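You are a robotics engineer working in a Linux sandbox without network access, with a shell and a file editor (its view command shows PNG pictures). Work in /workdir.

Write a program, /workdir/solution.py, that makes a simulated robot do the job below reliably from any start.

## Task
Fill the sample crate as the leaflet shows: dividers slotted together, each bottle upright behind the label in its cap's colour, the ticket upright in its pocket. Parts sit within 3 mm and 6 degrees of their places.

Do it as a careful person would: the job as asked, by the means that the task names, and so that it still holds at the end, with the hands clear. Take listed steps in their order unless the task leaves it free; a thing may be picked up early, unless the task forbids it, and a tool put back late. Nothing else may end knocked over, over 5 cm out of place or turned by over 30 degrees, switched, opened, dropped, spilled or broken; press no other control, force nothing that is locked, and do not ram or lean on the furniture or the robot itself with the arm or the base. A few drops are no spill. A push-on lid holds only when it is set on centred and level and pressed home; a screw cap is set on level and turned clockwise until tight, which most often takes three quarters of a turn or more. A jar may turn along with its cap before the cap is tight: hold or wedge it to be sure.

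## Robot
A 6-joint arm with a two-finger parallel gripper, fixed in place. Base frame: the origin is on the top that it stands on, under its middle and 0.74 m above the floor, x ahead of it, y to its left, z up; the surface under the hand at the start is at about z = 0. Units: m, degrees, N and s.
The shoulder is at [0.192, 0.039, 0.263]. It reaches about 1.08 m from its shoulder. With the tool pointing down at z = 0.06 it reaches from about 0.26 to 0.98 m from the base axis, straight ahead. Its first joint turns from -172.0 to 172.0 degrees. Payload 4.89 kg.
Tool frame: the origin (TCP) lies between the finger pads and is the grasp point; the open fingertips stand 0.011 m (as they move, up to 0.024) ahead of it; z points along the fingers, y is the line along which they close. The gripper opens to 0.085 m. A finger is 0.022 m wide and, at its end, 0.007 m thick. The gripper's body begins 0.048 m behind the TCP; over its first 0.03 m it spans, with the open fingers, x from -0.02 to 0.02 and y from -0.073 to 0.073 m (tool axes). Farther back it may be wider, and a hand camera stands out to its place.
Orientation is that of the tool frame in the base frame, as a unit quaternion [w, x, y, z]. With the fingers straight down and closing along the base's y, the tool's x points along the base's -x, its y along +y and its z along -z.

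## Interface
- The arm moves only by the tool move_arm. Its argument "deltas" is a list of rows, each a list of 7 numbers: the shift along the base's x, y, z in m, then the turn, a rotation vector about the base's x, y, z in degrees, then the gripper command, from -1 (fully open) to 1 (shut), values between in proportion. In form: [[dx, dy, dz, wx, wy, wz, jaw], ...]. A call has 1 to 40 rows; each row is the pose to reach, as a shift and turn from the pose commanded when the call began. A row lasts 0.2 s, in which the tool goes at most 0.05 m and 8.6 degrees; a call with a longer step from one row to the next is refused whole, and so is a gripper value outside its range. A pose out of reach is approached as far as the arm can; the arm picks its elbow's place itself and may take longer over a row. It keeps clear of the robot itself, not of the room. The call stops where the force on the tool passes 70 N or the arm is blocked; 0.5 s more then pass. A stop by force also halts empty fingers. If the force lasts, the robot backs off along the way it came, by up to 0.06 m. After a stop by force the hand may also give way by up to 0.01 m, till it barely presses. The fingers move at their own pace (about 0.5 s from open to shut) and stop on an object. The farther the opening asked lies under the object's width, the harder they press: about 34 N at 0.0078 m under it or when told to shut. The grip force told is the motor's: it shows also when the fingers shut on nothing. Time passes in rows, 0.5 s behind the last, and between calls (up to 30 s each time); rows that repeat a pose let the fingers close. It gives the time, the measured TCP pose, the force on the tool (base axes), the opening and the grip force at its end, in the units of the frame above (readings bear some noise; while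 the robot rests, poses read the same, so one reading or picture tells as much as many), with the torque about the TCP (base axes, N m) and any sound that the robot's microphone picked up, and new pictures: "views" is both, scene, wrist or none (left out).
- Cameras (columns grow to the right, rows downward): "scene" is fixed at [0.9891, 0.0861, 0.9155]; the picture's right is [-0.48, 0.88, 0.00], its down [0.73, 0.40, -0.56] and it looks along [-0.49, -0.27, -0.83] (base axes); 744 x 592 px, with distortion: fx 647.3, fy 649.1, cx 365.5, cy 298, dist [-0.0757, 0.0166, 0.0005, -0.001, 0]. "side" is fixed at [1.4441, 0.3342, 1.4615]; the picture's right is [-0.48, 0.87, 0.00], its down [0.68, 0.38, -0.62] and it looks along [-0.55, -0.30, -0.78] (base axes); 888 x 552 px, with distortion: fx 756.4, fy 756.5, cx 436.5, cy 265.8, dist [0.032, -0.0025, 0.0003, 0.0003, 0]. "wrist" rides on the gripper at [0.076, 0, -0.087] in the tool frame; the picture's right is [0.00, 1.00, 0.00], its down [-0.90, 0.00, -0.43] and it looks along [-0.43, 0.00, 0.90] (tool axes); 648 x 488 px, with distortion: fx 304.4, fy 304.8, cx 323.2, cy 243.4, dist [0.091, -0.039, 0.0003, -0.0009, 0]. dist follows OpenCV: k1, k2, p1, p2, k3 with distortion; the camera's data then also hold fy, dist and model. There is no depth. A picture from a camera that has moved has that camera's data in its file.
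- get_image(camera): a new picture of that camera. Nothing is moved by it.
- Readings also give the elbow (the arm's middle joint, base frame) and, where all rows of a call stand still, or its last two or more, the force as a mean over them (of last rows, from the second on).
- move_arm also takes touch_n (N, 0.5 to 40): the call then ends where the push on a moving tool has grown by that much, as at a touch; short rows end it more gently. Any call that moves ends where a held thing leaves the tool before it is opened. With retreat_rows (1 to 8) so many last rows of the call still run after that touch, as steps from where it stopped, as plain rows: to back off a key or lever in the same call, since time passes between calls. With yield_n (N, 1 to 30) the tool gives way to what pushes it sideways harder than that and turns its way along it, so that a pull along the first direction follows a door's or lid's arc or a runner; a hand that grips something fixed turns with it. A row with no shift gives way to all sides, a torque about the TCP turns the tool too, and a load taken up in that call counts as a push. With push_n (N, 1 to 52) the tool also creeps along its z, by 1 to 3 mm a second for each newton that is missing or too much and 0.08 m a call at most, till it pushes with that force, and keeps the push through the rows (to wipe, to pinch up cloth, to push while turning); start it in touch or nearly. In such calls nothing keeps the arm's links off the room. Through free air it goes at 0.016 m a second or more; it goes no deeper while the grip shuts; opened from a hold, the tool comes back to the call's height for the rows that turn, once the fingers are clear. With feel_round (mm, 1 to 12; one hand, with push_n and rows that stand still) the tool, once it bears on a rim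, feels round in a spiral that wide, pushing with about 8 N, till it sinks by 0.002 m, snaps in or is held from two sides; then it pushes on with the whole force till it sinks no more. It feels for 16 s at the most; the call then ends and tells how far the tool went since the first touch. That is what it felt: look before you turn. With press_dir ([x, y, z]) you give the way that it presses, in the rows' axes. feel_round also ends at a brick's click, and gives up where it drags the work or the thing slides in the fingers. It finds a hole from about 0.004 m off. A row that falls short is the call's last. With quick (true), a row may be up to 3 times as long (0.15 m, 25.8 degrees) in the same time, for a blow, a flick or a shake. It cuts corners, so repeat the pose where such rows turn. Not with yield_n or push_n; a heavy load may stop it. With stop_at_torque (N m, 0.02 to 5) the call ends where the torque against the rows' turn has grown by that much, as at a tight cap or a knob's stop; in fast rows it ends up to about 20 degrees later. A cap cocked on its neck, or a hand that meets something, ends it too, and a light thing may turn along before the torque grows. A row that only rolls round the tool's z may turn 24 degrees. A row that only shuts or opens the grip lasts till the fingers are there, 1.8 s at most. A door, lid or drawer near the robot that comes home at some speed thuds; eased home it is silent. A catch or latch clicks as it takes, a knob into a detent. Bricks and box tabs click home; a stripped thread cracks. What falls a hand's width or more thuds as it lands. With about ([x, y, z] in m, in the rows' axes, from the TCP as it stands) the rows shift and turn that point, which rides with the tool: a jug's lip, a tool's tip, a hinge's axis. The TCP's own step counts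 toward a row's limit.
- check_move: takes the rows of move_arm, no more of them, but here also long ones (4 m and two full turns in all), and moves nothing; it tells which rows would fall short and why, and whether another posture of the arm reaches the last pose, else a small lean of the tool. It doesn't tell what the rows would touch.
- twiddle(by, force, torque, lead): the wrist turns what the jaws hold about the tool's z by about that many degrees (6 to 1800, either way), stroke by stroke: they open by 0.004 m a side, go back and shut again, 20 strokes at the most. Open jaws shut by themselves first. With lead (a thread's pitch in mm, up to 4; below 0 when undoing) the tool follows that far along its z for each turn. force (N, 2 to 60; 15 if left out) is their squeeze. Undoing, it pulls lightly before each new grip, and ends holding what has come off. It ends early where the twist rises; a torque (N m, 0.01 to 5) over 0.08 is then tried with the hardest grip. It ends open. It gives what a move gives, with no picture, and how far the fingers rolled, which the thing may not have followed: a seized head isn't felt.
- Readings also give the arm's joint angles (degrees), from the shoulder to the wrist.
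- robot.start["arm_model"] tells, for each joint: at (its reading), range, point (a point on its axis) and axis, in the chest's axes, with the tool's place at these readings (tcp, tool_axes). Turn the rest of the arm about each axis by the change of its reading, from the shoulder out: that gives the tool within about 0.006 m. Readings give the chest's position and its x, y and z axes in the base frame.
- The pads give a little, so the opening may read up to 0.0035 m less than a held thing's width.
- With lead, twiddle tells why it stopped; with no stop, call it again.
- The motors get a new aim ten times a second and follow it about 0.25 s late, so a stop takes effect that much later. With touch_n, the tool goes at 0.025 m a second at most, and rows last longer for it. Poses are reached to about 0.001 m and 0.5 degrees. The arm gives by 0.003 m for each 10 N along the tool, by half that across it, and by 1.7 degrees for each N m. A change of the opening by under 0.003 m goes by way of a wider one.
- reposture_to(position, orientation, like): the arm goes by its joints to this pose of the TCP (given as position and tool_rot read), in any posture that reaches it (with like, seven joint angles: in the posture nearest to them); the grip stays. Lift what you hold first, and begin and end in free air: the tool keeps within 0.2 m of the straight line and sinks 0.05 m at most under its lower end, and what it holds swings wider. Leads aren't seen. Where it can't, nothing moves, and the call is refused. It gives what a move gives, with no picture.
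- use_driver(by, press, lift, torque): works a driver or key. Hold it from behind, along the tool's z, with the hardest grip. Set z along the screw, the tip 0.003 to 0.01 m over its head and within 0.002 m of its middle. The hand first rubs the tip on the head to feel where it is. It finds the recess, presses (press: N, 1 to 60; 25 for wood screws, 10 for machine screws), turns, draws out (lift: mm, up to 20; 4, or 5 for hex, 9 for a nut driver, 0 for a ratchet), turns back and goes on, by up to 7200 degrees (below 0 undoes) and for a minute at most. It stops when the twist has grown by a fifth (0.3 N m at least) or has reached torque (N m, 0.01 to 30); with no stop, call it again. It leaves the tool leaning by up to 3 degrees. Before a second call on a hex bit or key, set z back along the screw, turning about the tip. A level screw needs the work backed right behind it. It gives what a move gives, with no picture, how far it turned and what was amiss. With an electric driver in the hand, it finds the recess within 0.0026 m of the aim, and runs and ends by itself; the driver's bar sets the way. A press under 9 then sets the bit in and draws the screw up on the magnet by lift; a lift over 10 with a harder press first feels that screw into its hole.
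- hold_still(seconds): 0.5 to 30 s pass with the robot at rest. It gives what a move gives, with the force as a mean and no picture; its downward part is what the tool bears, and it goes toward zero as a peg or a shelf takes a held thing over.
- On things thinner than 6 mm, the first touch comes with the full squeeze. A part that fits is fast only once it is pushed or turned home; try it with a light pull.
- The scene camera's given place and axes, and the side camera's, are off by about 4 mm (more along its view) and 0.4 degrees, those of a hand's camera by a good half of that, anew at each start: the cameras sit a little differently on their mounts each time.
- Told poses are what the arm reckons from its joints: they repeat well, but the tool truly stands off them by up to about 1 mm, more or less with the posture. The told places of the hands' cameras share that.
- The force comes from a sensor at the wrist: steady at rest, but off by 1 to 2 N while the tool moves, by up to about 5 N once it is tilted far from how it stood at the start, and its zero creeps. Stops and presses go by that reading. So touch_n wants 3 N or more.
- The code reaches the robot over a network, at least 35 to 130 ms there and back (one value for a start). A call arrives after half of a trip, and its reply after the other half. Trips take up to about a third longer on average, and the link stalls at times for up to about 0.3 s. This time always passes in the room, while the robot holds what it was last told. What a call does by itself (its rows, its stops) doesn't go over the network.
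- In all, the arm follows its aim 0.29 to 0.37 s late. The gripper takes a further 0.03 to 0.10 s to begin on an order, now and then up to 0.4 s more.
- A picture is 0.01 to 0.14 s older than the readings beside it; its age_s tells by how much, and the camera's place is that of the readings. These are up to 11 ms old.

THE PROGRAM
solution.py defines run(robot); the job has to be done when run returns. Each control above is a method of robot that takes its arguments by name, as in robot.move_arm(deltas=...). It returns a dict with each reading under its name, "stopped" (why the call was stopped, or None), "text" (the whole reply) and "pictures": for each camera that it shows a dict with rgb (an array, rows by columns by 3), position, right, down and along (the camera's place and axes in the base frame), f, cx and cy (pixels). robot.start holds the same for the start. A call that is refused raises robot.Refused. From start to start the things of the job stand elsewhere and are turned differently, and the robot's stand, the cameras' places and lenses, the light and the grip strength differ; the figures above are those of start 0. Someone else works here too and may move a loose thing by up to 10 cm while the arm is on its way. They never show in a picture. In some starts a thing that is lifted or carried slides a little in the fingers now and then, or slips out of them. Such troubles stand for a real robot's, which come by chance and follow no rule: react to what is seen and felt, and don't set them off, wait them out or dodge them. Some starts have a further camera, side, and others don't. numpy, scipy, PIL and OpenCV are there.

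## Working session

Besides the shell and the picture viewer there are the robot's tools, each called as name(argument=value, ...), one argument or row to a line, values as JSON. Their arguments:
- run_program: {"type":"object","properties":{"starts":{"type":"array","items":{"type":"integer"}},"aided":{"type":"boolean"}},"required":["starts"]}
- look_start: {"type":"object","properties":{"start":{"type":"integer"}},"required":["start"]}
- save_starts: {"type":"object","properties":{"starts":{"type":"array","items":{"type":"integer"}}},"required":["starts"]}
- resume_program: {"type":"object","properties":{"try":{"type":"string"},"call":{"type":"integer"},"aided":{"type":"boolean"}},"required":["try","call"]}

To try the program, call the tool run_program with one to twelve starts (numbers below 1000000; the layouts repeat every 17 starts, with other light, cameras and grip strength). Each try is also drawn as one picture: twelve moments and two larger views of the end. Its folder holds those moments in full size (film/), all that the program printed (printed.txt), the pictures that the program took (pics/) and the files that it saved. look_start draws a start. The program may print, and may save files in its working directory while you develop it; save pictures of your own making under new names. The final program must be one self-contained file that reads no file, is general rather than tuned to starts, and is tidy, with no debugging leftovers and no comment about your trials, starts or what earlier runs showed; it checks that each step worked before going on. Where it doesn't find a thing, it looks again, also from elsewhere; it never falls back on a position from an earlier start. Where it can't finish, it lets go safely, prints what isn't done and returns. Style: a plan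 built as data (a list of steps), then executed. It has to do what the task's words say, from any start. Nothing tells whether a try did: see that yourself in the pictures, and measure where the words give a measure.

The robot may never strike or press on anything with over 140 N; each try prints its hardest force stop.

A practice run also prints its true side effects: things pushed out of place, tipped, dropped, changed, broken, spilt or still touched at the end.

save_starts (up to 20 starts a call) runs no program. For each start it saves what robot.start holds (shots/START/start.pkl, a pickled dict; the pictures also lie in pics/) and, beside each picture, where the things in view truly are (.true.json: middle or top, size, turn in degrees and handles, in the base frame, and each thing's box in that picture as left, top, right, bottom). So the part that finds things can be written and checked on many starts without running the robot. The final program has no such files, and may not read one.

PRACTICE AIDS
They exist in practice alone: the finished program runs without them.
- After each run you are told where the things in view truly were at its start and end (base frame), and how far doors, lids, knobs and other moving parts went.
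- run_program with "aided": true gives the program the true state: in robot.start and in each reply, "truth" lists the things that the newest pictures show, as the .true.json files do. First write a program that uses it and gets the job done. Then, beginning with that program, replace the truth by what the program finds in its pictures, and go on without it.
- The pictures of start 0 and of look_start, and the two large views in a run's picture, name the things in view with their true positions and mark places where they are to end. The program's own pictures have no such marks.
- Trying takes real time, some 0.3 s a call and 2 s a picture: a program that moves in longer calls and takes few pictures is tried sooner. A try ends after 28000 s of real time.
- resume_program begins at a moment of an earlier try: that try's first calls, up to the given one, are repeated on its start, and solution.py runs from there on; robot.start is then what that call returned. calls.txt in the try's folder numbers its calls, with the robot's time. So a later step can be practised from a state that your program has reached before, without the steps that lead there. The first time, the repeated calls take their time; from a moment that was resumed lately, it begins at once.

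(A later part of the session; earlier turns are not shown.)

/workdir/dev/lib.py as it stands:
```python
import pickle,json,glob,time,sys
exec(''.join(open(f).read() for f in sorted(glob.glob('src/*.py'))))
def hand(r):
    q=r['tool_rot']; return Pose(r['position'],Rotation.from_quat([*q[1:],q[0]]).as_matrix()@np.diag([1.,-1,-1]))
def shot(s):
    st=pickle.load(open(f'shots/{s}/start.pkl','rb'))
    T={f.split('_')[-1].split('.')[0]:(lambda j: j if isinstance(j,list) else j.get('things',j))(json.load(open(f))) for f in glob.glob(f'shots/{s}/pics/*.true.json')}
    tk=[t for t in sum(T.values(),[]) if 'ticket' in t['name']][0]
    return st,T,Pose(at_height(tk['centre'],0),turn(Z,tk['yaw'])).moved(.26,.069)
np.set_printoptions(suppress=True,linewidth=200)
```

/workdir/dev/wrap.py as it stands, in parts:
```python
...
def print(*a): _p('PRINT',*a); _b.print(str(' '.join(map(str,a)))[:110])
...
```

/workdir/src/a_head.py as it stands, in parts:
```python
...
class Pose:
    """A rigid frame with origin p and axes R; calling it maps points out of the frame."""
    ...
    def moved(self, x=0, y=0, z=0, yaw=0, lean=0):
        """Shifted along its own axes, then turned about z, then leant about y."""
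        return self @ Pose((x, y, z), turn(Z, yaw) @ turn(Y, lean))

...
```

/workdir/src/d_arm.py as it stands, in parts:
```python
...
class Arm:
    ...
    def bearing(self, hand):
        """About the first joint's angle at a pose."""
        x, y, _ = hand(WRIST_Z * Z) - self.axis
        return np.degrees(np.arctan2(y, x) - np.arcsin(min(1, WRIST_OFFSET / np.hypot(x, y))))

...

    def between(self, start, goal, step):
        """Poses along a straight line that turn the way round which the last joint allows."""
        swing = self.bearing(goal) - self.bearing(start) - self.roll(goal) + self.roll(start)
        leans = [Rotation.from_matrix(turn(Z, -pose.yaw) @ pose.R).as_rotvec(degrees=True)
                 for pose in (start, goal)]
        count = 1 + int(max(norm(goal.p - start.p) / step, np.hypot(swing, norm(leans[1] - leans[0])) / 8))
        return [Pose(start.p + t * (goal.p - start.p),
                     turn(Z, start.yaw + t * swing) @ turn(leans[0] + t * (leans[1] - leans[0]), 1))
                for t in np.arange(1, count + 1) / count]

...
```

```bash
cd /workdir && cat src/a_head.py src/b_crate.py
```

```text
"""Fills the sample crate: dividers, bottles by cap colour, then the lot ticket.

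Frames (m, degrees, z up in each):
  crate  on the bench under the middle of the cells; labels on the -y wall, pocket on the +x wall
  part   in the middle of the part's top; x runs along a plate
  hand   at the TCP; x points to the wrist camera, the fingers close along y and point to -z
"""

from dataclasses import dataclass

import cv2
import numpy as np
from scipy.ndimage import gaussian_filter1d, uniform_filter1d
from scipy.optimize import least_squares
from scipy.spatial.transform import Rotation

X, Y, Z = np.eye(3)


@dataclass(frozen=True)
class Part:
    name: str
    length: float
    width: float
    height: float
    top: float  # height of its top where it waits
    grip: float  # height of the TCP above its top
    colour: str = None  # of a bottle's cap


LONG = Part("long divider", 0.167, 0.003, 0.062, 0.067, 0.006)
SHORT = Part("short divider", 0.155, 0.003, 0.062, 0.067, 0.006)
TICKET = Part("ticket", 0.060, 0.002, 0.070, 0.075, 0.008)
BOTTLES = {
    colour: Part(f"{colour}-capped bottle", 0.0415, 0.0415, 0.088, 0.088, 0.004, colour)
    for colour in ("white", "blue", "red")
}
BOTTLE_HEIGHT, BODY_RADIUS, CAP_RADIUS, CAP_HEIGHT = 0.088, 0.02325, 0.02075, 0.0135

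CRATE_INSIDE = (0.084, 0.078)  # half sizes
CRATE_WALL, CRATE_RIM, CRATE_FLOOR = 0.004, 0.056, 0.005
COLUMNS, ROWS = (-0.057, 0.0, 0.057), (0.053, 0.0, -0.053)
POCKET_X, POCKET_FLOOR = 0.0903, 0.018
LEAFLET_WIDTH, LEAFLET_HEIGHT, LEAFLET_SLOPE = 0.42, 0.297, 62


class Setback(Exception):
    """A step did not work out."""


# ---------------------------------------------------------------- geometry


def turn(axis, degrees):
    return Rotation.from_rotvec(np.radians(degrees) * axis).as_matrix()


def wrap(degrees, period=360):
    return (degrees + period / 2) % period - period / 2


def norm(vectors):
    return np.linalg.norm(vectors, axis=-1)


def unit(vectors):
    return vectors / (norm(vectors)[..., None] + 1e-12)


def apart(a, b):
    """Horizontal distance."""
    return norm(np.subtract(a, b)[..., :2])


def at_height(point, z):
    return np.array([point[0], point[1], z])


def ring(count):
    angles = (np.arange(count) + 0.5) * 2 * np.pi / count
    return np.stack([np.cos(angles), np.sin(angles), 0 * angles], -1)


def span(reach, step):
    count = round(reach / step)
    return np.arange(-count, count + 1) * step


def lattice(xs, ys, zs):
    return np.stack(np.meshgrid(xs, ys, zs, indexing="ij"), -1).reshape(-1, 3).astype(float)


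def square(reach, step):
    return lattice(span(reach, step), span(reach, step), 0)


def peaks(points, scores, spacing, limit):
    """Indices of the best points that lie at least `spacing` apart."""
    left, kept = np.argsort(-scores), []
    while len(left) and len(kept) < limit:
        kept.append(left[0])
        left = left[apart(points[left], points[left[0]]) >= spacing]
    return kept


class Pose:
    """A rigid frame with origin p and axes R; calling it maps points out of the frame."""

    def __init__(self, p=(0, 0, 0), R=None):
        self.p = np.array(p, float)
        self.R = np.eye(3) if R is None else R

    def __call__(self, points):
        return np.asarray(points, float) @ self.R.T + self.p

    def __matmul__(self, other):
        return Pose(self(other.p), self.R @ other.R)

    def inverse(self):
        return Pose(-self.p @ self.R, self.R.T)

    def moved(self, x=0, y=0, z=0, yaw=0, lean=0):
        """Shifted along its own axes, then turned about z, then leant about y."""
        return self @ Pose((x, y, z), turn(Z, yaw) @ turn(Y, lean))

    def raised(self, rise):
        return Pose(self.p + rise * Z, self.R)

    def at_height(self, z):
        return Pose(at_height(self.p, z), self.R)

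    @property
    def yaw(self):
        return np.degrees(np.arctan2(-self.R[0, 1], self.R[1, 1]))

    @property
    def tilt(self):
        return np.degrees(np.arccos(np.clip(self.R[2, 2], -1, 1)))


def search(score, around, reach, step, turns):
    """Best (value, pose) near `around`; score(pose, shifts) rates all shifts of a pose at once."""
    shifts, best = square(reach, step), (-np.inf, around)
    for angle in turns:
        pose = Pose(around.p, turn(Z, angle) @ around.R)
        values = score(pose, shifts[:, None])
        if values.max() > best[0]:
            best = (values.max(), Pose(pose.p + shifts[values.argmax()], pose.R))
    return best


def finger_limbs(gap):
    """Corner points of the convex pieces of both fingers and the palm, in the hand's frame."""
    g = gap / 2
    tip = -0.024 + 0.013 * (gap / 0.085) ** 2
    pad = lattice([-0.011, 0.011], [g, g + 0.007], [tip, tip + 0.038])
    back = lattice([-0.007, 0.007], [g + 0.005, g + 0.014], [tip + 0.006, tip + 0.047])
    links = np.vstack([lattice([-0.02, 0.02], [g + 0.001, g + 0.03], tip + 0.047),
                       lattice([-0.02, 0.02], [0.008 + g / 4, 0.073], 0.07)])
    palm = lattice([-0.03, 0.03], [-0.04, 0.04], [0.066, 0.075])
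    return [limb * (1, side, 1) for limb in (pad, back, links) for side in (1, -1)] + [palm]


# ---------------------------------------------------------------- pictures


class View:
    """A picture with its camera's pose; colours are logarithms relative to the bench's."""

    def __init__(self, picture, mount=None, bench=None, hand=None, gap=0.0):
        self.picture = picture
        axes = np.array([picture["right"], picture["down"], picture["along"]]).T
        self.told = Pose(picture["position"], Rotation.from_matrix(axes).as_matrix())
        self.camera = self.told @ (mount or Pose())
        raw = np.log(cv2.GaussianBlur(picture["rgb"].astype(np.float32), (0, 0), 0.6) + 6)
        self.bench = np.median(raw[::4, ::4].reshape(-1, 3), axis=0) if bench is None else bench
        self.colour = (raw - self.bench).astype(np.float32)
        red, green, blue = np.moveaxis(np.exp(self.colour), -1, 0)
        self.light = (red + green + blue) / 3
        warmth = np.minimum(red - blue, 2.2 * (green - blue))
        self.card = (warmth - 1.5 * (red - 1.35 * green).clip(0)).clip(0)  # tan or yellow
        self.open = np.ones(raw.shape[:2], np.float32)
        if hand is not None:
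            for limb in finger_limbs(gap):
                outline = cv2.convexHull(self.project(hand(limb)).astype(np.int32))
                cv2.fillConvexPoly(self.open, outline, 0)
            self.open = cv2.erode(self.open, np.ones((9, 9)))

    def project(self, points, camera=None):
        camera, lens = camera or self.camera, self.picture
        q = (points - camera.p) @ camera.R
        depth = np.maximum(q[..., 2], 1e-3)
        x, y = q[..., 0] / depth, q[..., 1] / depth
        k1, k2, p1, p2, k3 = lens.get("dist", np.zeros(5))
        r = np.minimum(x * x + y * y, 2.2)
        gain = 1 + r * (k1 + r * (k2 + r * k3)) + 2 * (p1 * y.clip(-2, 2) + p2 * x.clip(-2, 2))
        return np.stack([lens["f"] * (x * gain + p2 * r) + lens["cx"],
                         lens.get("fy", lens["f"]) * (y * gain + p1 * r) + lens["cy"]], -1)

    def sample(self, layer, points):
        return read_pixels(layer, self.project(points))

    def shows(self, points):
        return self.sample(self.open, points) > 0.99

    def pixel_size(self, points):
        return norm(points - self.camera.p) / self.picture["f"]


def read_pixels(layer, pixels):
    """Interpolated values at an array of pixel positions; zero outside the picture."""
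    flat = pixels.reshape(-1, 2).clip(-9, 9999).astype(np.float32)
    block = np.pad(flat, ((0, 1024 - len(flat) % 1024), (0, 0))).reshape(-1, 1024, 2)
    values = cv2.remap(layer, block, None, cv2.INTER_LINEAR).reshape(-1, *layer.shape[2:])
    return values[:len(flat)].reshape(pixels.shape[:-1] + layer.shape[2:])


def redness(colour):
    return colour[..., 0] - colour[..., 1]


def blueness(colour):
    return colour[..., 2] - colour[..., 0]


def bench_colour(view, centre):
    """The prevailing colour of the bench around a point."""
    points = at_height(centre, 0) + square(0.3, 0.01)
    colours = view.sample(view.colour, points[view.shows(points)]) + view.bench
    colours = colours[colours[:, 1] >= np.percentile(colours[:, 1], 25)]
    middle = np.median(colours, axis=0)
    for _ in range(4):
        misfit = np.ptp(colours - middle, axis=1)
        middle = colours[misfit <= np.median(misfit)].mean(axis=0)
    return middle


# ---------------------------------------------------------------- crate and leaflet


def rim_points(view, crate):
    """Points where the rim meets the wall faces in view, and the directions from there onto the rim."""
    along = span(0.9, 0.06)
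    along = along[abs(abs(along) - 0.34) > 0.1]
    half_x, half_y = CRATE_INSIDE
    ends = lattice([-half_x, half_x], along * half_y, CRATE_RIM)
    sides = lattice(along * half_x, [-half_y, half_y], CRATE_RIM)
    points = crate(np.vstack([ends, sides]))
    outward = np.vstack([np.sign(ends) * X, np.sign(sides) * Y]) @ crate.R.T
    outside = (((view.camera.p - points) * outward).sum(-1) > CRATE_WALL)[:, None]
    return points + outside * CRATE_WALL * outward, np.where(outside, -outward, outward)


def rim_score(view):
    """Rates crate poses by how much lighter the rim is than the wall beside it."""
    def score(crate, shifts):
        points, onto = rim_points(view, crate)
        top = view.sample(view.light, points + 0.002 * onto + shifts)
        face = view.sample(view.light, points - 0.002 * onto - 0.003 * Z + shifts)
        return np.tanh(10 * (top - face) / (top + face + 0.1)).mean(-1)
    return score


def label_colours(view, crate):
    strips = lattice(COLUMNS, -CRATE_INSIDE[1] - CRATE_WALL / 2, CRATE_RIM)
    points = crate(strips[:, None] + lattice(span(0.016, 0.004), 0, 0))
    return np.median(view.sample(view.colour, points), axis=1)


def label_strength(view, crate):
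    colours = label_colours(view, crate)
    return min(np.ptp(redness(colours)), np.ptp(blueness(colours)))


def read_labels(view, crate):
    """The column (x in the crate's frame) behind the label of each colour."""
    colours = label_colours(view, crate)
    red, blue = redness(colours).argmax(), blueness(colours).argmax()
    if red == blue or label_strength(view, crate) < 0.3:
        raise Setback("the crate's labels cannot be read")
    return {"red": COLUMNS[red], "blue": COLUMNS[blue], "white": COLUMNS[3 - red - blue]}


def match_crate(view, point, reach):
    """Best (score, pose) for a crate near a point, turned so that the labels are on its -y wall."""
    score = rim_score(view)
    _, rough = search(score, Pose(at_height(point, 0)), reach, 0.003, np.arange(0, 180, 3))
    options = [search(score, rough.moved(yaw=quarter), 0.009, 0.001, span(3, 1))
               for quarter in (0, 90, 180, 270)]
    rated = [(value + 0.5 * min(label_strength(view, pose), 0.6), pose) for value, pose in options]
    return max(rated, key=lambda option: option[0])


def find_crates(view):
    """Poses, best first, of blue-grey patches within the arm's reach that have a crate's rim."""
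    points = square(0.95, 0.01) + CRATE_RIM * Z
    points = points[(abs(apart(points, 0) - 0.62) < 0.33) & view.shows(points)]
    blue = cv2.blur(blueness(view.colour), (3, 3))
    inside = view.sample(blue, points[:, None] + square(0.05, 0.02))
    around = view.sample(blue, points[:, None] + np.vstack([0.16 * ring(20), 0.19 * ring(24)]))
    usual = np.median(around, axis=1, keepdims=True)
    rating = (abs(inside - usual - 0.27) < 0.13).mean(1) * (abs(around - usual) < 0.08).mean(1)
    found = [match_crate(view, points[i], 0.06) for i in peaks(points, rating, 0.1, 4) if rating[i] > 0.1]
    return [crate for score, crate in sorted(found, key=lambda option: -option[0]) if score > 0.95]


def rim_edges(view, crate, window):
    """Rim points in the crate's frame, where their edge is seen, and its normal (both in pixels)."""
    points, onto = rim_points(view, crate)
    pixels = view.project(points)
    along = unit(view.project(points + 1e-4 * np.cross(onto, Z)) - pixels)
    normal = along[:, ::-1] * (-1, 1)
    normal *= np.sign(((view.project(points + 1e-4 * onto) - pixels) * normal).sum(1))[:, None]
    offsets = span(window + 2, 0.125)
    lines = pixels[:, None] + offsets[:, None] * normal[:, None]
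    profile = np.mean([read_pixels(view.light, lines + k * along[:, None]) for k in range(-2, 3)], 0)
    slope = 8 * gaussian_filter1d(profile, 3, axis=1, order=1)[:, 16:-16]
    best, rows = slope.argmax(1), np.arange(len(points))
    good = (slope[rows, best] > 0.01 + 0.04 * profile[rows, best + 16]) & view.shows(points)
    good &= (best > 0) & (best < slope.shape[1] - 1)
    return crate.inverse()(points[good]), lines[rows, best + 16][good], normal[good]


def fit_rim(views, edges, crate, mount, free_mount):
    """Crate pose and camera mount that explain the edges, with each edge's misfit in pixels."""
    def poses(v):
        change = Pose(v[3:6] / 1000, turn(v[6:9], 0.1)) if free_mount else Pose()
        return crate.moved(v[0] / 1000, v[1] / 1000, yaw=v[2]), mount @ change

    def misfit(v):
        new_crate, new_mount = poses(v)
        return np.concatenate(
            [((view.project(new_crate(points), view.told @ new_mount) - seen) * normal).sum(1)
             for view, (points, seen, normal) in zip(views, edges)] + [0.05 * v])

    v = np.zeros(9 if free_mount else 3)
    for loss in ("soft_l1", "cauchy"):
        v = least_squares(misfit, v, loss=loss, f_scale=0.4).x
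    return *poses(v), abs(misfit(v)[:-len(v)])


def calibrate(views, crate):
    """The crate's pose and the wrist camera's true mount, from views of the rim from all sides."""
    mount = Pose()
    seen = [search(rim_score(view), crate, 0.012, 0.001, span(2, 1))[1] for view in views]
    for window in (4, 3, 2):
        edges = [rim_edges(view, pose, window) for view, pose in zip(views, seen)]
        crate, mount, misfit = fit_rim(views, edges, crate, mount, free_mount=True)
        seen = [crate] * len(views)
        for view in views:
            view.camera = view.told @ mount
    if (misfit < 0.7).sum() < 30 * len(views):
        raise Setback("the views of the crate do not agree")
    return crate, mount


def track_crate(view, crate):
    """The crate's pose after a small shift, or None if its rim is not seen there."""
    mount = view.told.inverse() @ view.camera
    for window in (3.5, 2):
        crate, _, misfit = fit_rim([view], [rim_edges(view, crate, window)], crate, mount, False)
    return crate if (misfit < 0.7).sum() >= 20 else None


def find_leaflet(views, crate):
    """Pose of the middle of the leaflet's lower edge; it stands behind the crate."""
    across, up = span(0.2, 0.04), np.linspace(0.02, LEAFLET_HEIGHT - 0.02, 10)
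    sides = lattice([-LEAFLET_WIDTH / 2, LEAFLET_WIDTH / 2], up, 0)
    ends = lattice(across, [0, LEAFLET_HEIGHT], 0)
    slope = turn(X, LEAFLET_SLOPE)
    outline = np.vstack([sides, ends]) @ slope.T
    outward = np.vstack([np.sign(sides) * X, np.sign(ends - 0.1) * Y]) @ slope.T

    def score(pose, shifts):
        total = 0
        for view in views:
            inner = view.sample(view.light, pose(outline - 0.004 * outward) + shifts)
            outer = view.sample(view.light, pose(outline + 0.008 * outward) + shifts)
            total = total + (np.tanh(6 * (inner - outer)) * (outer > 0) * (inner > 0.7)).mean(-1)
        return total / len(views)

    return search(score, crate.moved(y=0.2), 0.2, 0.006, span(20, 2))
```

```bash
cd /workdir && cat src/c_parts.py; cat dev/wrap.py dev/mk.sh dev/ev.py
```

```text
# ---------------------------------------------------------------- dividers and ticket


def card_patches(view, part, centre):
    """Rough places, best first, where the bench holds something of a plate's colour."""
    yellow = view.colour[..., 1] - view.colour[..., 2] > 0.62
    mask = (view.card > 0.12) & (yellow == (part is TICKET))
    points = at_height(centre, part.top - 0.015) + square(0.55, 0.01)
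    shown = view.sample(mask.astype(np.float32), points[:, None] + square(part.length / 3, 0.006))
    rating = shown.mean(1) * (1 - apart(points, centre)) * (apart(points, centre) > 0.15)
    return [points[i] for i in peaks(points, rating, 0.15, 2) if rating[i] > 0.03]


def trace_plate(view, part, guess, stretch=None, reach=0.005):
    """The guess moved onto the middle line of a plate's top edge, or None if there is no such edge."""
    along = np.arange(*(stretch or (-part.length / 2, part.length / 2)), 0.001)
    across = span(reach + part.width, 0.0001)
    strip = view.sample(view.card, guess(lattice(along, across, 0)))
    strip = uniform_filter1d(strip.reshape(len(along), -1), 3, axis=0)
    slope = 10 * gaussian_filter1d(strip, 4, axis=1, order=1)
    half = round(part.width / 0.0002)
    rise, fall = np.roll(slope, half, 1).clip(0), (-np.roll(slope, -half, 1)).clip(0)
    ridge = np.sqrt(rise * fall) * (abs(across) <= reach)
    middle, clear = across[ridge.argmax(1)], ridge.max(1) > 0.015
    line = (0, np.median(middle))
    for tolerance in (0.003, 0.001, 0.0005):
        on_line = clear & (abs(middle - np.polyval(line, along)) < tolerance)
        if on_line.mean() < 0.4:
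            return None
        line = np.polyfit(along[on_line], middle[on_line], 1)
    return guess.moved(y=line[1], yaw=np.degrees(line[0]))


def plate_end(view, edge, expected, reach):
    """Where along a traced edge the plate ends, near the expected x; infinite if it does not."""
    along = expected + np.sign(expected) * span(reach + 0.002, 0.0001)
    strip = view.sample(view.card, edge(lattice(along, span(0.0005, 0.0005), 0)))
    profile = strip.reshape(len(along), -1).mean(1)
    blur = max(4.0, view.pixel_size(edge((expected, 0, 0))) / 0.0001)
    drop = -blur * gaussian_filter1d(profile, blur, order=1, mode="nearest")[20:-20]
    return along[20 + drop.argmax()] if drop.max() > 0.02 else np.inf


def plate_ends(view, part, edge):
    """How far each end of a traced edge lies along it from where it is expected; infinite if unseen."""
    return np.array([plate_end(view, edge, x, 0.015) - x for x in (-part.length / 2, part.length / 2)])


def measure_plate(view, part, guess):
    """Exact pose of a standing plate near the guess, or None if none of this length is there."""
    edge = trace_plate(view, part, guess)
    if edge is None:
        return None
    ends = plate_ends(view, part, edge)
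    if np.isinf(ends).any() or np.ptp(ends) > 0.005:
        return None
    nearer = int(edge.inverse()(view.camera.p)[0] > 0)
    return edge.moved(x=ends[nearer])


def find_plates(view, part, centre):
    """Poses of the standing plates of one kind around a point."""
    along, across = span(0.2, 0.005), span(0.2, 0.001)
    grid = lattice(along, across, 0).reshape(len(along), -1, 3)
    found = []
    for yaw in np.arange(0, 180, 1.5):
        points = Pose(at_height(centre, part.top), turn(Z, yaw))(grid)
        top = view.sample(view.card, points)
        ridge = np.tanh(15 * (top - np.maximum(np.roll(top, 4, 1), np.roll(top, -4, 1)))).clip(0)
        rating = uniform_filter1d(ridge, round(part.length / 0.005), axis=0, mode="constant")
        best, lines = rating.argmax(0), np.arange(len(across))
        found.append(np.c_[points[best, lines], np.full(len(across), yaw), rating[best, lines]])
    found = np.vstack(found)
    found = found[found[:, 4] > 0.35]
    poses = [measure_plate(view, part, Pose(found[i, :3], turn(Z, found[i, 3])))
             for i in peaks(found[:, :3], found[:, 4], 0.02, 10)]
    return [pose for pose in poses if pose]


def divider_in_hand(view, part, expected):
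    """Exact pose of a held divider, or None; one that has slid down looks shorter."""
    half = part.length / 2
    edge = trace_plate(view, part, expected, (0.022, half - 0.002), 0.003)
    if edge is None:
        return None
    near, far = plate_end(view, edge, half, 0.012), plate_end(view, edge, 0.01 - half, 0.022)
    if np.isinf([near, far]).any():
        return None
    camera = edge.inverse()(view.camera.p)
    corner = camera + (near * X - camera) * part.length / (near - far)
    return edge.moved(*(corner - half * X))


def ticket_in_hand(view, part, expected):
    """Exact pose of the held ticket from its upright edge that faces the camera, or None."""
    side = expected.moved(part.length / 2, 0, -part.height / 2, lean=90)
    edge = trace_plate(view, part, side, reach=0.003)
    return edge and Pose(expected.p + edge.p - side.p, expected.R)


# ---------------------------------------------------------------- bottles


def cap_masks(view):
    red, blue = redness(view.colour), blueness(view.colour)
    yellow = view.colour[..., 1] - view.colour[..., 2]
    masks = {
        "red": (red > 0.35) & (yellow < 0.4 * red - 0.02) & (view.colour[..., 0] > -1.3),
        "blue": (blue > 0.45) & (view.colour[..., 2] > -1.3),
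        "white": (abs(red) < 0.08) & (abs(blue) < 0.14) & (view.light > 0.3),
    }
    return {name: mask.astype(np.float32) for name, mask in masks.items()}


def amber_mask(view):
    red, yellow = redness(view.colour), view.colour[..., 1] - view.colour[..., 2]
    return ((red > 0.22) & (yellow > 0.25 * red) & (view.light < 0.55)).astype(np.float32)


def cap_outline(view, tops):
    """For upright caps with these tops: the share of each outline that shows a colour step."""
    spokes = ring(24)
    facing = ((view.camera.p - tops[:, None]) * spokes).sum(-1) > CAP_RADIUS
    points = tops[:, None] + CAP_RADIUS * spokes - CAP_HEIGHT * Z * facing[..., None]
    pixels = view.project(points)
    along = unit(view.project(points + 1e-4 * np.cross(spokes, Z)) - pixels)
    normal = 1.3 * along[..., ::-1] * (-1, 1)
    step = norm(read_pixels(view.colour, pixels + normal) - read_pixels(view.colour, pixels - normal))
    shown = read_pixels(view.open, pixels) > 0.99
    return (shown * step / (step + 0.15)).sum(1) / np.maximum(shown.sum(1), 18)


def amber_below(view, amber, tops):
    """For upright bottles with these tops: the share of the body's near side that looks amber."""
    toward = unit((view.camera.p - tops) * (1, 1, 0))
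    points = [tops + 0.021 * toward @ turn(Z, angle) - drop * Z
              for angle in (-35, 0, 35) for drop in (0.035, 0.055, 0.08)]
    return view.sample(amber, np.array(points)).mean(0)


def find_bottles(view, centre, reach, least):
    """(colour, middle of the cap's top) of upright bottles whose outline rates at `least`."""
    grid = at_height(centre, BOTTLE_HEIGHT) + square(reach, 0.004)
    grid, amber = grid[view.shows(grid) & (apart(grid, centre) < reach)], amber_mask(view)
    disc, found = np.vstack([0.008 * ring(4), 0.015 * ring(12)]), []
    for colour, mask in cap_masks(view).items():
        tops = grid[view.sample(mask, grid) > 0.5]
        tops = tops[amber_below(view, amber, tops) > 0.2]
        tops = tops[view.sample(mask, tops[:, None] + disc).mean(1) > 0.85]
        tops = (tops[:, None] + square(0.0013, 0.0013)).reshape(-1, 3)
        for i in peaks(tops, cap_outline(view, tops), 0.012, 20):
            found.append((colour, *fit_cap(view, tops[i], 0.0015)))
    found = [bottle for bottle in found if bottle[2] >= least]
    if not found:
        return []
    _, tops, ratings = map(np.array, zip(*found))
    return [found[i][:2] for i in peaks(tops, ratings, 0.042, 20)]


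def fit_cap(view, top, reach):
    """The place near `top`, at the same height, where a cap's outline fits best, and its rating."""
    tops = top + square(reach, 0.0003)
    rating = cap_outline(view, tops)
    return tops[rating.argmax()], rating.max()


def cap_at(view, colour, top, reach):
    """Exact top of a cap of this colour near `top`, or None."""
    top, rating = fit_cap(view, top, reach)
    coloured = view.sample(cap_masks(view)[colour], top + 0.012 * ring(12)).mean()
    return top if rating > 0.5 and coloured > 0.6 else None


def bottle_in_hand(view, part, expected):
    """Pose of a held bottle, exact along the line in which the fingers close, or None."""
    top = cap_at(view, part.colour, expected(0.003 * X), 0.008)
    return None if top is None else expected.moved(y=expected.inverse()(top)[1])


def find_lying_bottle(view, colour, centre, reach, standing):
    """Middle of a bottle that lies on the bench, x toward its cap, or None; `standing` are known tops."""
    amber, cap = amber_mask(view), cap_masks(view)[colour]
    if colour == "white":
        cap = cap * (2.5 * view.light - 2.2).clip(0.2, 1)
    for top in standing:
        outline = view.project(top + np.vstack([0.028 * ring(12) - drop * Z for drop in (0, BOTTLE_HEIGHT)]))
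        for mask in (amber, cap):
            cv2.fillConvexPoly(mask, cv2.convexHull(outline.clip(-9999, 9999).astype(np.int32)), 0)
    body = lattice(np.linspace(-0.04, 0.02, 7), span(0.02, 0.01), 0)
    lid = lattice([0.034, 0.038, 0.042], span(0.015, 0.0075), [0, 0.01])
    beside = np.vstack([lattice(span(0.04, 0.016), [-0.03, 0.03], 0), lattice([-0.054, 0.054], span(0.02, 0.01), 0)])

    def score(pose, shifts):
        def share(mask, points):
            return view.sample(mask, pose(points) + shifts).mean(-1)
        return (share(amber, body) - 0.5 * share(amber, beside)) * np.sqrt(share(cap, lid))

    spots = at_height(centre, BODY_RADIUS) + square(reach, 0.01)
    rating = view.sample(amber, spots[:, None] + square(0.018, 0.009)).mean(1)
    found = [search(score, Pose(spots[i]), 0.03, 0.003, range(0, 360, 10))
             for i in peaks(spots, rating, 0.05, 6) if rating[i] > 0.5]
    value, pose = max(found, key=lambda option: option[0], default=(0, None))
    return search(score, pose, 0.004, 0.001, span(8, 2))[1] if value > 0.45 else None




# ---- DEV WRAPPER
import builtins as _b, pickle as _pk, time as _tm, traceback as _tb
_F=open('log.txt','w'); _LOG=[]; _S={'truth':[], 'n':0, 'all':{}}
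def _p(*a): _b.print(*a,file=_F,flush=True)
def print(*a): _p('PRINT',*a); _b.print(str(' '.join(map(str,a)))[:110])
np.set_printoptions(suppress=True,linewidth=200)
_STD=('stopped','text','time','position','tool_rot','contact_force','mean force','torque','finger_gap','grasp_force','joint angles','elbow',"joints allow a turn about the tool's z of",'chest position','chest axes','truth','pictures')
class _Rob:
    def __init__(s,r): s.r=r; s.start=r.start; s.Refused=r.Refused
    def __getattr__(s,n):
        def f(**k):
            r=getattr(s.r,n)(**k); _S['n']+=1
            if r.get('truth'): _S['truth']=r['truth']
            _LOG.append((_S['n'],n,{**r,'pictures':{c:{**p,'rgb':cv2.imencode('.png',p['rgb'])[1]} for c,p in (r.get('pictures') or {}).items()}}))
            ex={a:str(b)[:150] for a,b in r.items() if a not in _STD and not a.startswith('stopped')}
            if n=='move_arm': _p(' ',_S['n'],r['time'],len(k['deltas']),k.get('touch_n',''),np.round(r['position'],4),'J7',r['joint angles'][6],r['finger_gap'],r['contact_force'],(r['stopped'] or '')[:60],ex or '')
            else: _p(' ',_S['n'],n,k.get('camera',''),ex or '')
            return r
        return f
def _true(name,p):
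    T=[t for t in _S['truth'] if name in t['name']]
    return min(T,key=lambda t:apart(t['centre'],p)) if T else None
def _err(name,pose,h):
    t=_true(name,pose.p)
    if t is None: return '-'
    e=pose.inverse()(t['centre'])+[-.0035 if 'crate' in name else 0,0,h/2]
    return f"{np.round(e*1000,1)} yaw {wrap(t['yaw']-pose.yaw,180):.1f} tilt {t.get('tilt')}"
def _hook(name,post):
    g=getattr(Job,name)
    def f(s,*a,**k):
        r=g(s,*a,**k)
        try: _p(name.upper(),post(s,r,*a))
        except Exception as e: _p('hookerr',name,repr(e))
        return r
    setattr(Job,name,f)
_hook('survey',lambda s,r:(r,np.round(s.eyes.mounts['wrist'].p*1000,1),np.round(Rotation.from_matrix(s.eyes.mounts['wrist'].R).as_rotvec(degrees=True),2),_err('crate',s.crate,.056)))
_hook('look_at_load',lambda s,r,*a:(s.part.name,r,np.round((s.held.p+s.part.grip*Z)*1000,1),round(float(s.held.yaw),2),'true',_err(s.part.name,s.arm.pose@s.held,s.part.height)))
_hook('placement',lambda s,r,st,*a:(st.part.name,round(float(r[1])*1000,1),'true',_err(st.part.name,s.crate@st.place,st.part.height)))
_hook('push_home',lambda s,r,st,seat:(st.part.name,bool(r),round(float(s.arm.pose(s.held.p)[2]-seat.p[2])*1000,1)))
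for _n in ('regrip','set_down','stand_up','look_around','seek_bottle','put_back'): _hook(_n,lambda s,r,*a:r)
_run=run
_ji=Job.__init__
def _init(s,*a): _ji(s,*a); _S['job']=s
Job.__init__=_init
def run(robot):
    t=_tm.time()
    try: _run(_Rob(robot))
    except Exception: _p(_tb.format_exc()); _b.print(_tb.format_exc()[-400:])
    finally:
        j=_S['job']; P=lambda q:q and (q.p,q.R)
        _pk.dump(dict(log=_LOG,mounts={k:P(v) for k,v in j.eyes.mounts.items()},bench=j.eyes.bench,crate=P(j.crate),leaflet=P(j.leaflet)),open('log.pkl','wb'))
        _p('REAL',round(_tm.time()-t),'cpu',round(_tm.process_time()))
cd /workdir; cat src/*.py > solution.py; [ "$1" = clean ] || cat dev/wrap.py $1 >> solution.py; python -c "import ast;ast.parse(open('solution.py').read())"
from lib import *
import re
def things(r): return r.get('truth') or []
for d in sorted(glob.glob(f'runs/{sys.argv[1]}_*'),key=lambda d:int(re.findall(r'\d+',d)[1])):
    D=pickle.load(open(d+'/log.pkl','rb')); L=D['log']; txt=open(d+'/log.txt').read()
    T=[things(r) for n,k,r in L if things(r)][-1]
    c=[t for t in T if 'crate' in t['name']][0]; C=Pose(at_height(c['centre'],0),turn(Z,c['yaw'])).moved(-.0035)
    worst={}
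    for st in make_plan(dict(white=-.057,blue=0,red=.057)):
        P=C@st.place; m=P.p-st.part.height/2*Z
        e=min([(norm(t['centre']-m),t['tilt']) for t in T if st.part.name in t['name']] or [(9,0)])
        k=st.part.name.split()[-1][:3]; w=worst.get(k,(0,0)); worst[k]=(max(w[0],round(float(e[0])*1000,1)),max(w[1],e[1]))
    ev=[]; prev=None
    for n,k,r in L:
        if 'tool_rot' not in r or not things(r): continue
        H=hand(r)
        if r['grasp_force']>10 and r['finger_gap']>.001:
            t=min([t for t in things(r) if ('bottle' in t['name'])==(r['finger_gap']>.02) and 'crate' not in t['name']] or things(r),key=lambda t:norm(H.inverse()(t['centre'])-[0,0,-.04])); q=H.inverse()(t['centre'])
            if prev is not None and norm(q-prev)>.0022: ev.append(f"slide#{n} {t['name'][:9]} {np.round((q-prev)*1000)} tilt{t['tilt']}")
            prev=q
        else: prev=None
    cnt={k:txt.count('\n'+k) for k in('REGRIP','SET_DOWN','STAND_UP','LOOK_AROUND','SEEK','PUT_BACK','PUSH_HOME')}; cnt['False']=txt.count('False'); cnt['thud']=txt.count('thud')
    pl={}
    for m in re.finditer(r"PLACEMENT \('[^']*?(div|bot|tic)[a-z]*', ([-\d.inf]+)",txt): pl[m[1]]=max(pl.get(m[1],-9),float(m[2]))
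    print(d[14:],*[f'{k} {v[0]}/{v[1]}' for k,v in worst.items()],'| seen',*pl.values(),'| t',L[-1][2].get('time'),*[f'{k[:5]}={v}' for k,v in cnt.items() if v and (k,v)!=('PUSH_HOME',14)],*ev[:3],*[l[6:60] for l in txt.splitlines() if l.startswith('PRINT')][:3])
```

```bash
cd /workdir && python - <<'E'
import re
s=open('src/d_arm.py').read()
s=s.replace('''    def between(self, start, goal, step):''','''    def facing_out(self, point):
        """The upright hand at a point with its last joint in the middle of its range."""
        return Pose(point).moved(yaw=self.bearing(Pose(point)) + 180)

    def between(self, start, goal, step):''')
open('src/d_arm.py','w').write(s)
E
cat > dev/lint.py <<'E'
import ast,glob,builtins,symtable,collections
import numpy as np, cv2
from scipy.spatial.transform import Rotation
src=''.join(open(f).read() for f in sorted(glob.glob('src/*.py')))
t=ast.parse(src); G={}; exec(src,G)
def walk(tab):
    for s in tab.get_symbols():
        if s.is_global() and s.is_referenced() and s.get_name() not in G and not hasattr(builtins,s.get_name()): print('UNDEF',tab.get_name(),s.get_name())
        if tab.get_type()=='function' and s.is_local() and not s.is_referenced() and s.get_name() not in ('_','self','.0') and not any(s.get_name() in c.get_identifiers() for c in tab.get_children()): print('unused local',tab.get_name(),s.get_name())
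    for c in tab.get_children(): walk(c)
walk(symtable.symtable(src,'s','exec'))
defs={n.name for n in ast.walk(t) if isinstance(n,(ast.FunctionDef,ast.ClassDef))}
stores={n.attr for n in ast.walk(t) if isinstance(n,ast.Attribute) and isinstance(n.ctx,ast.Store)}|{n.target.id for n in ast.walk(t) if isinstance(n,ast.AnnAssign)}
known=set(dir(np))|set(dir(np.ndarray))|set(dir(cv2))|set(dir(Rotation))|set(dir(list))|set(dir(dict))|set(dir(str))|{'norm','x','start','move_arm','check_move','get_image','Refused'}
loads=collections.Counter([n.attr for n in ast.walk(t) if isinstance(n,ast.Attribute) and isinstance(n.ctx,ast.Load)]+[n.id for n in ast.walk(t) if isinstance(n,ast.Name) and isinstance(n.ctx,ast.Load)])
for n in ast.walk(t):
    if isinstance(n,ast.Attribute):
        own=ast.unparse(n.value) in('self','arm','self.arm','job','job.arm','eyes','self.eyes','view','part','step')
        if n.attr not in defs|stores and (own or n.attr not in known): print('ATTR',n.lineno,ast.unparse(n))
for d in defs|stores|{k for k in G if k.isupper()}:
    if not loads[d] and not d.startswith('__') and d!='run': print('unused',d)
print('long lines',[i+1 for i,l in enumerate(src.splitlines()) if len(l)>110], len(src.splitlines()))
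E
python dev/lint.py; sh dev/mk.sh
```

```text
UNDEF top colour
unused local match_crate rough
unused local misfit new_crate
unused local misfit new_mount
unused local calibrate window
unused local plate_ends view
unused local plate_ends edge
unused local amber_below toward
unused local find_bottles least
unused local path step
unused local clearance but
unused local forget_bottle top
unused local known_bottle colour
unused local grasp middle
unused local touch_down spot
long lines [575, 1103, 1145] 1221
```

run_program(
  starts=[18],
  aided=true,
)

```text
start 18: the program ran to its end; ended at 496 s after 337 calls; force stops 0; side effects: none; picture: runs/010_start18/film.png
truly, at the start (base frame, m): long divider middle [0.325, -0.29, 0.036], turned -90.0 degrees; short divider middle [0.245, -0.29, 0.036], turned -90.0 degrees; long divider middle [0.365, -0.29, 0.036], turned -90.0 degrees; short divider middle [0.285, -0.29, 0.037], turned -90.0 degrees; lot ticket middle [0.206, -0.29, 0.04], turned -90.0 degrees; white-capped bottle middle [0.274, -0.825, 0.044], turned 70.0 degrees; white-capped bottle middle [0.167, -0.739, 0.044], turned -73.0 degrees; white-capped bottle middle [0.406, -0.924, 0.044], turned -142.0 degrees; blue-capped bottle middle [0.076, -0.797, 0.044], turned -6.0 degrees; blue-capped bottle middle [0.353, -0.726, 0.044], turned 148.0 degrees; blue-capped bottle middle [0.154, -0.845, 0.044], turned -57.0 degrees; red-capped bottle middle [0.25, -0.721, 0.044], turned 43.0 degrees; red-capped bottle middle [0.351, -0.815, 0.044], turned -167.0 degrees; red-capped bottle middle [0.26, -0.915, 0.044], turned 125.0 degrees; sample crate middle [0.275, -0.553, 0.028], turned -90.0 degrees
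truly, at the end (base frame, m): long divider middle [0.301, -0.549, 0.036], turned -90.0 degrees; short divider middle [0.275, -0.577, 0.036], turned 0.0 degrees; long divider middle [0.248, -0.549, 0.036], turned -90.0 degrees; short divider middle [0.275, -0.52, 0.036], turned 0.0 degrees; lot ticket middle [0.274, -0.64, 0.053], turned 0.0 degrees; white-capped bottle middle [0.275, -0.493, 0.049], turned 23.0 degrees; white-capped bottle middle [0.328, -0.492, 0.049], turned -106.0 degrees; white-capped bottle middle [0.22, -0.493, 0.049], turned -145.0 degrees; blue-capped bottle middle [0.275, -0.549, 0.049], turned -38.0 degrees; blue-capped bottle middle [0.328, -0.549, 0.049], turned 102.0 degrees; blue-capped bottle middle [0.221, -0.55, 0.049], turned -90.0 degrees; red-capped bottle middle [0.327, -0.606, 0.049], turned -4.0 degrees; red-capped bottle middle [0.274, -0.606, 0.049], turned 145.0 degrees; red-capped bottle middle [0.221, -0.606, 0.049], turned 123.0 degrees; sample crate middle [0.274, -0.552, 0.028], turned -90.0 degrees; leaflet middle [0.505, -0.64, 0.133], turned -88.0 degrees
```

```bash
cd /workdir && python -W ignore dev/ev.py 010; grep -v '^  ' runs/010_start18/log.txt | cut -c1-170
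```

```text
18 div 1.0/0 bot 1.8/0 tic 1.2/0 | seen 0.5 2.1 -1.8 | t 496.2 SET_D=2 PUSH_=16
SURVEY ({'red': 0.057, 'blue': 0.0, 'white': -0.057}, array([ 0.2, -0.3, -0.3]), array([0.29, 0.13, 0.05]), '[-0.8 -0.1 56. ] yaw 0.0 tilt 0')
LOOK_AT_LOAD ('long divider', True, array([-0.5,  0.2, -0.8]), -0.0, 'true', '[1.4 0.2 0.4] yaw 0.2 tilt 0')
PUSH_HOME ('long divider', True, -0.7)
PLACEMENT ('long divider', 0.2, 'true', '[0.5 0.4 0. ] yaw 0.1 tilt 0')
LOOK_AT_LOAD ('long divider', True, array([-0.3, -0.3, -0.9]), 0.02, 'true', '[ 0.9 -0.1  1.1] yaw 0.1 tilt 0')
PUSH_HOME ('long divider', True, -0.8)
PLACEMENT ('long divider', 0.5, 'true', '[-1.2 -0.7  0. ] yaw 0.0 tilt 0')
LOOK_AT_LOAD ('short divider', True, array([-0.1,  0.6,  0.2]), -0.11, 'true', '[ 0.4 -0.5  0.4] yaw -0.0 tilt 0')
PUSH_HOME ('short divider', True, -0.5)
PLACEMENT ('short divider', 0.2, 'true', '[0.1 0.7 0. ] yaw 0.1 tilt 0')
LOOK_AT_LOAD ('short divider', True, array([-0.2,  0.6, -1.1]), -0.11, 'true', '[ 0.6 -0.1  0.4] yaw 0.2 tilt 0')
PUSH_HOME ('short divider', True, -0.7)
PLACEMENT ('short divider', 0.2, 'true', '[0.7 1.1 0. ] yaw 0.0 tilt 0')
LOOK_AT_LOAD ('white-capped bottle', True, array([ 0. ,  0.3, -0.2]), 0.0, 'true', '[ 0.5 -0.6 -0.1] yaw -58.1 tilt 0')
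PUSH_HOME ('white-capped bottle', True, -0.1)
PLACEMENT ('white-capped bottle', 0.6, 'true', '[-0.4  0.5  0. ] yaw -15.9 tilt 0')
LOOK_AT_LOAD ('white-capped bottle', True, array([ 0.4,  0.5, -0.7]), -0.0, 'true', '[-0.2 -0.7  0.4] yaw 70.2 tilt 0')
PUSH_HOME ('white-capped bottle', True, -0.1)
PLACEMENT ('white-capped bottle', 1.5, 'true', '[0.6 0.5 0. ] yaw -66.9 tilt 0')
SET_DOWN [ 0.10437254 -0.549107    0.088     ]
LOOK_AT_LOAD ('white-capped bottle', True, array([-0.1, -1. , -0.3]), 0.0, 'true', '[ 0.3  0.7 -0.4] yaw 83.1 tilt 0')
PUSH_HOME ('white-capped bottle', True, -0.1)
PLACEMENT ('white-capped bottle', 2.1, 'true', '[ 1.6 -0.4  0. ] yaw -54.0 tilt 0')
LOOK_AT_LOAD ('white-capped bottle', True, array([ 0.2, -1. ,  0.1]), 0.0, 'true', '[ 0.4  1.6 -0.2] yaw 83.1 tilt 0')
PUSH_HOME ('white-capped bottle', True, -0.0)
PLACEMENT ('white-capped bottle', 1.8, 'true', '[ 0.6 -2.3  0. ] yaw -54.0 tilt 0')
LOOK_AT_LOAD ('white-capped bottle', True, array([ 0.3, -0.3,  0. ]), 0.0, 'true', '[0.3 0.3 0.3] yaw 82.0 tilt 0')
PUSH_HOME ('white-capped bottle', True, -0.2)
PLACEMENT ('white-capped bottle', 0.9, 'true', '[-0.4 -1.5  0. ] yaw -55.0 tilt 0')
LOOK_AT_LOAD ('blue-capped bottle', True, array([ 0.1,  0.5, -0.4]), -0.0, 'true', '[ 0.1 -1.  -0.2] yaw -30.9 tilt 0')
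PUSH_HOME ('blue-capped bottle', True, 0.2)
PLACEMENT ('blue-capped bottle', 0.3, 'true', '[-0.5  0.7  0. ] yaw 12.1 tilt 0')
LOOK_AT_LOAD ('blue-capped bottle', True, array([ 0.9,  0.1, -0.6]), 0.0, 'true', '[0.4 0.2 0.3] yaw 8.1 tilt 0')
PUSH_HOME ('blue-capped bottle', True, -0.1)
PLACEMENT ('blue-capped bottle', 0.0, 'true', '[-0.5  0.6  0. ] yaw 52.1 tilt 0')
LOOK_AT_LOAD ('blue-capped bottle', True, array([ 0.5,  0.3, -0.3]), -0.0, 'true', '[ 0.4 -0.4 -0.1] yaw -41.7 tilt 0')
PUSH_HOME ('blue-capped bottle', True, 0.1)
PLACEMENT ('blue-capped bottle', 0.6, 'true', '[ 0.5 -0.4  0. ] yaw 0.1 tilt 0')
LOOK_AT_LOAD ('red-capped bottle', True, array([ 0.2,  0.5, -0.4]), -0.0, 'true', '[-0.2 -0.6 -0.1] yaw 43.3 tilt 0')
PUSH_HOME ('red-capped bottle', True, -0.1)
PLACEMENT ('red-capped bottle', 0.3, 'true', '[-0.5 -0.1  0. ] yaw 86.1 tilt 0')
LOOK_AT_LOAD ('red-capped bottle', True, array([ 0.1, -0.1, -0.6]), -0.0, 'true', '[0.4 0.7 0. ] yaw 12.2 tilt 0')
PUSH_HOME ('red-capped bottle', True, -0.1)
PLACEMENT ('red-capped bottle', 0.6, 'true', '[-0.4 -0.4  0. ] yaw 55.0 tilt 0')
SET_DOWN [ 0.10443291 -0.54932904  0.088     ]
LOOK_AT_LOAD ('red-capped bottle', True, array([-0.1,  0.1, -0.3]), 0.0, 'true', '[ 1.1 -0.2  0.4] yaw -10.0 tilt 0')
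PUSH_HOME ('red-capped bottle', True, -0.1)
PLACEMENT ('red-capped bottle', 0.3, 'true', '[-0.3 -0.2  0. ] yaw 33.1 tilt 0')
LOOK_AT_LOAD ('ticket', True, array([-0. ,  0.1,  0.4]), -0.0, 'true', '[ 0.5 -0.5 -0.1] yaw 0.1 tilt 0')
PUSH_HOME ('ticket', True, 16.9)
PLACEMENT ('ticket', -1.8, 'true', '[-0.4 -0.4  0. ] yaw 0.0 tilt 0')
PLACEMENT ('white-capped bottle', 0.6, 'true', '[-0.3  0.6  0. ] yaw -16.0 tilt 0')
PLACEMENT ('white-capped bottle', 1.5, 'true', '[0.7 0.6 0. ] yaw -67.0 tilt 0')
PLACEMENT ('white-capped bottle', 0.9, 'true', '[ 0.7 -1.4  0. ] yaw -55.0 tilt 0')
PLACEMENT ('blue-capped bottle', 0.6, 'true', '[-0.3  0.7  0. ] yaw 12.0 tilt 0')
PLACEMENT ('blue-capped bottle', 0.0, 'true', '[-0.3  0.7  0. ] yaw 52.0 tilt 0')
PLACEMENT ('blue-capped bottle', 0.9, 'true', '[ 0.7 -0.3  0. ] yaw 0.0 tilt 0')
PLACEMENT ('red-capped bottle', 0.3, 'true', '[-0.3 -0.3  0. ] yaw 86.0 tilt 0')
PLACEMENT ('red-capped bottle', 0.6, 'true', '[-0.3 -0.3  0. ] yaw 55.0 tilt 0')
PLACEMENT ('red-capped bottle', 0.0, 'true', '[-0.3 -0.3  0. ] yaw 33.0 tilt 0')
PLACEMENT ('ticket', -1.8, 'true', '[-0.3 -0.4  0. ] yaw 0.0 tilt 0')
REAL 526 cpu 22
```

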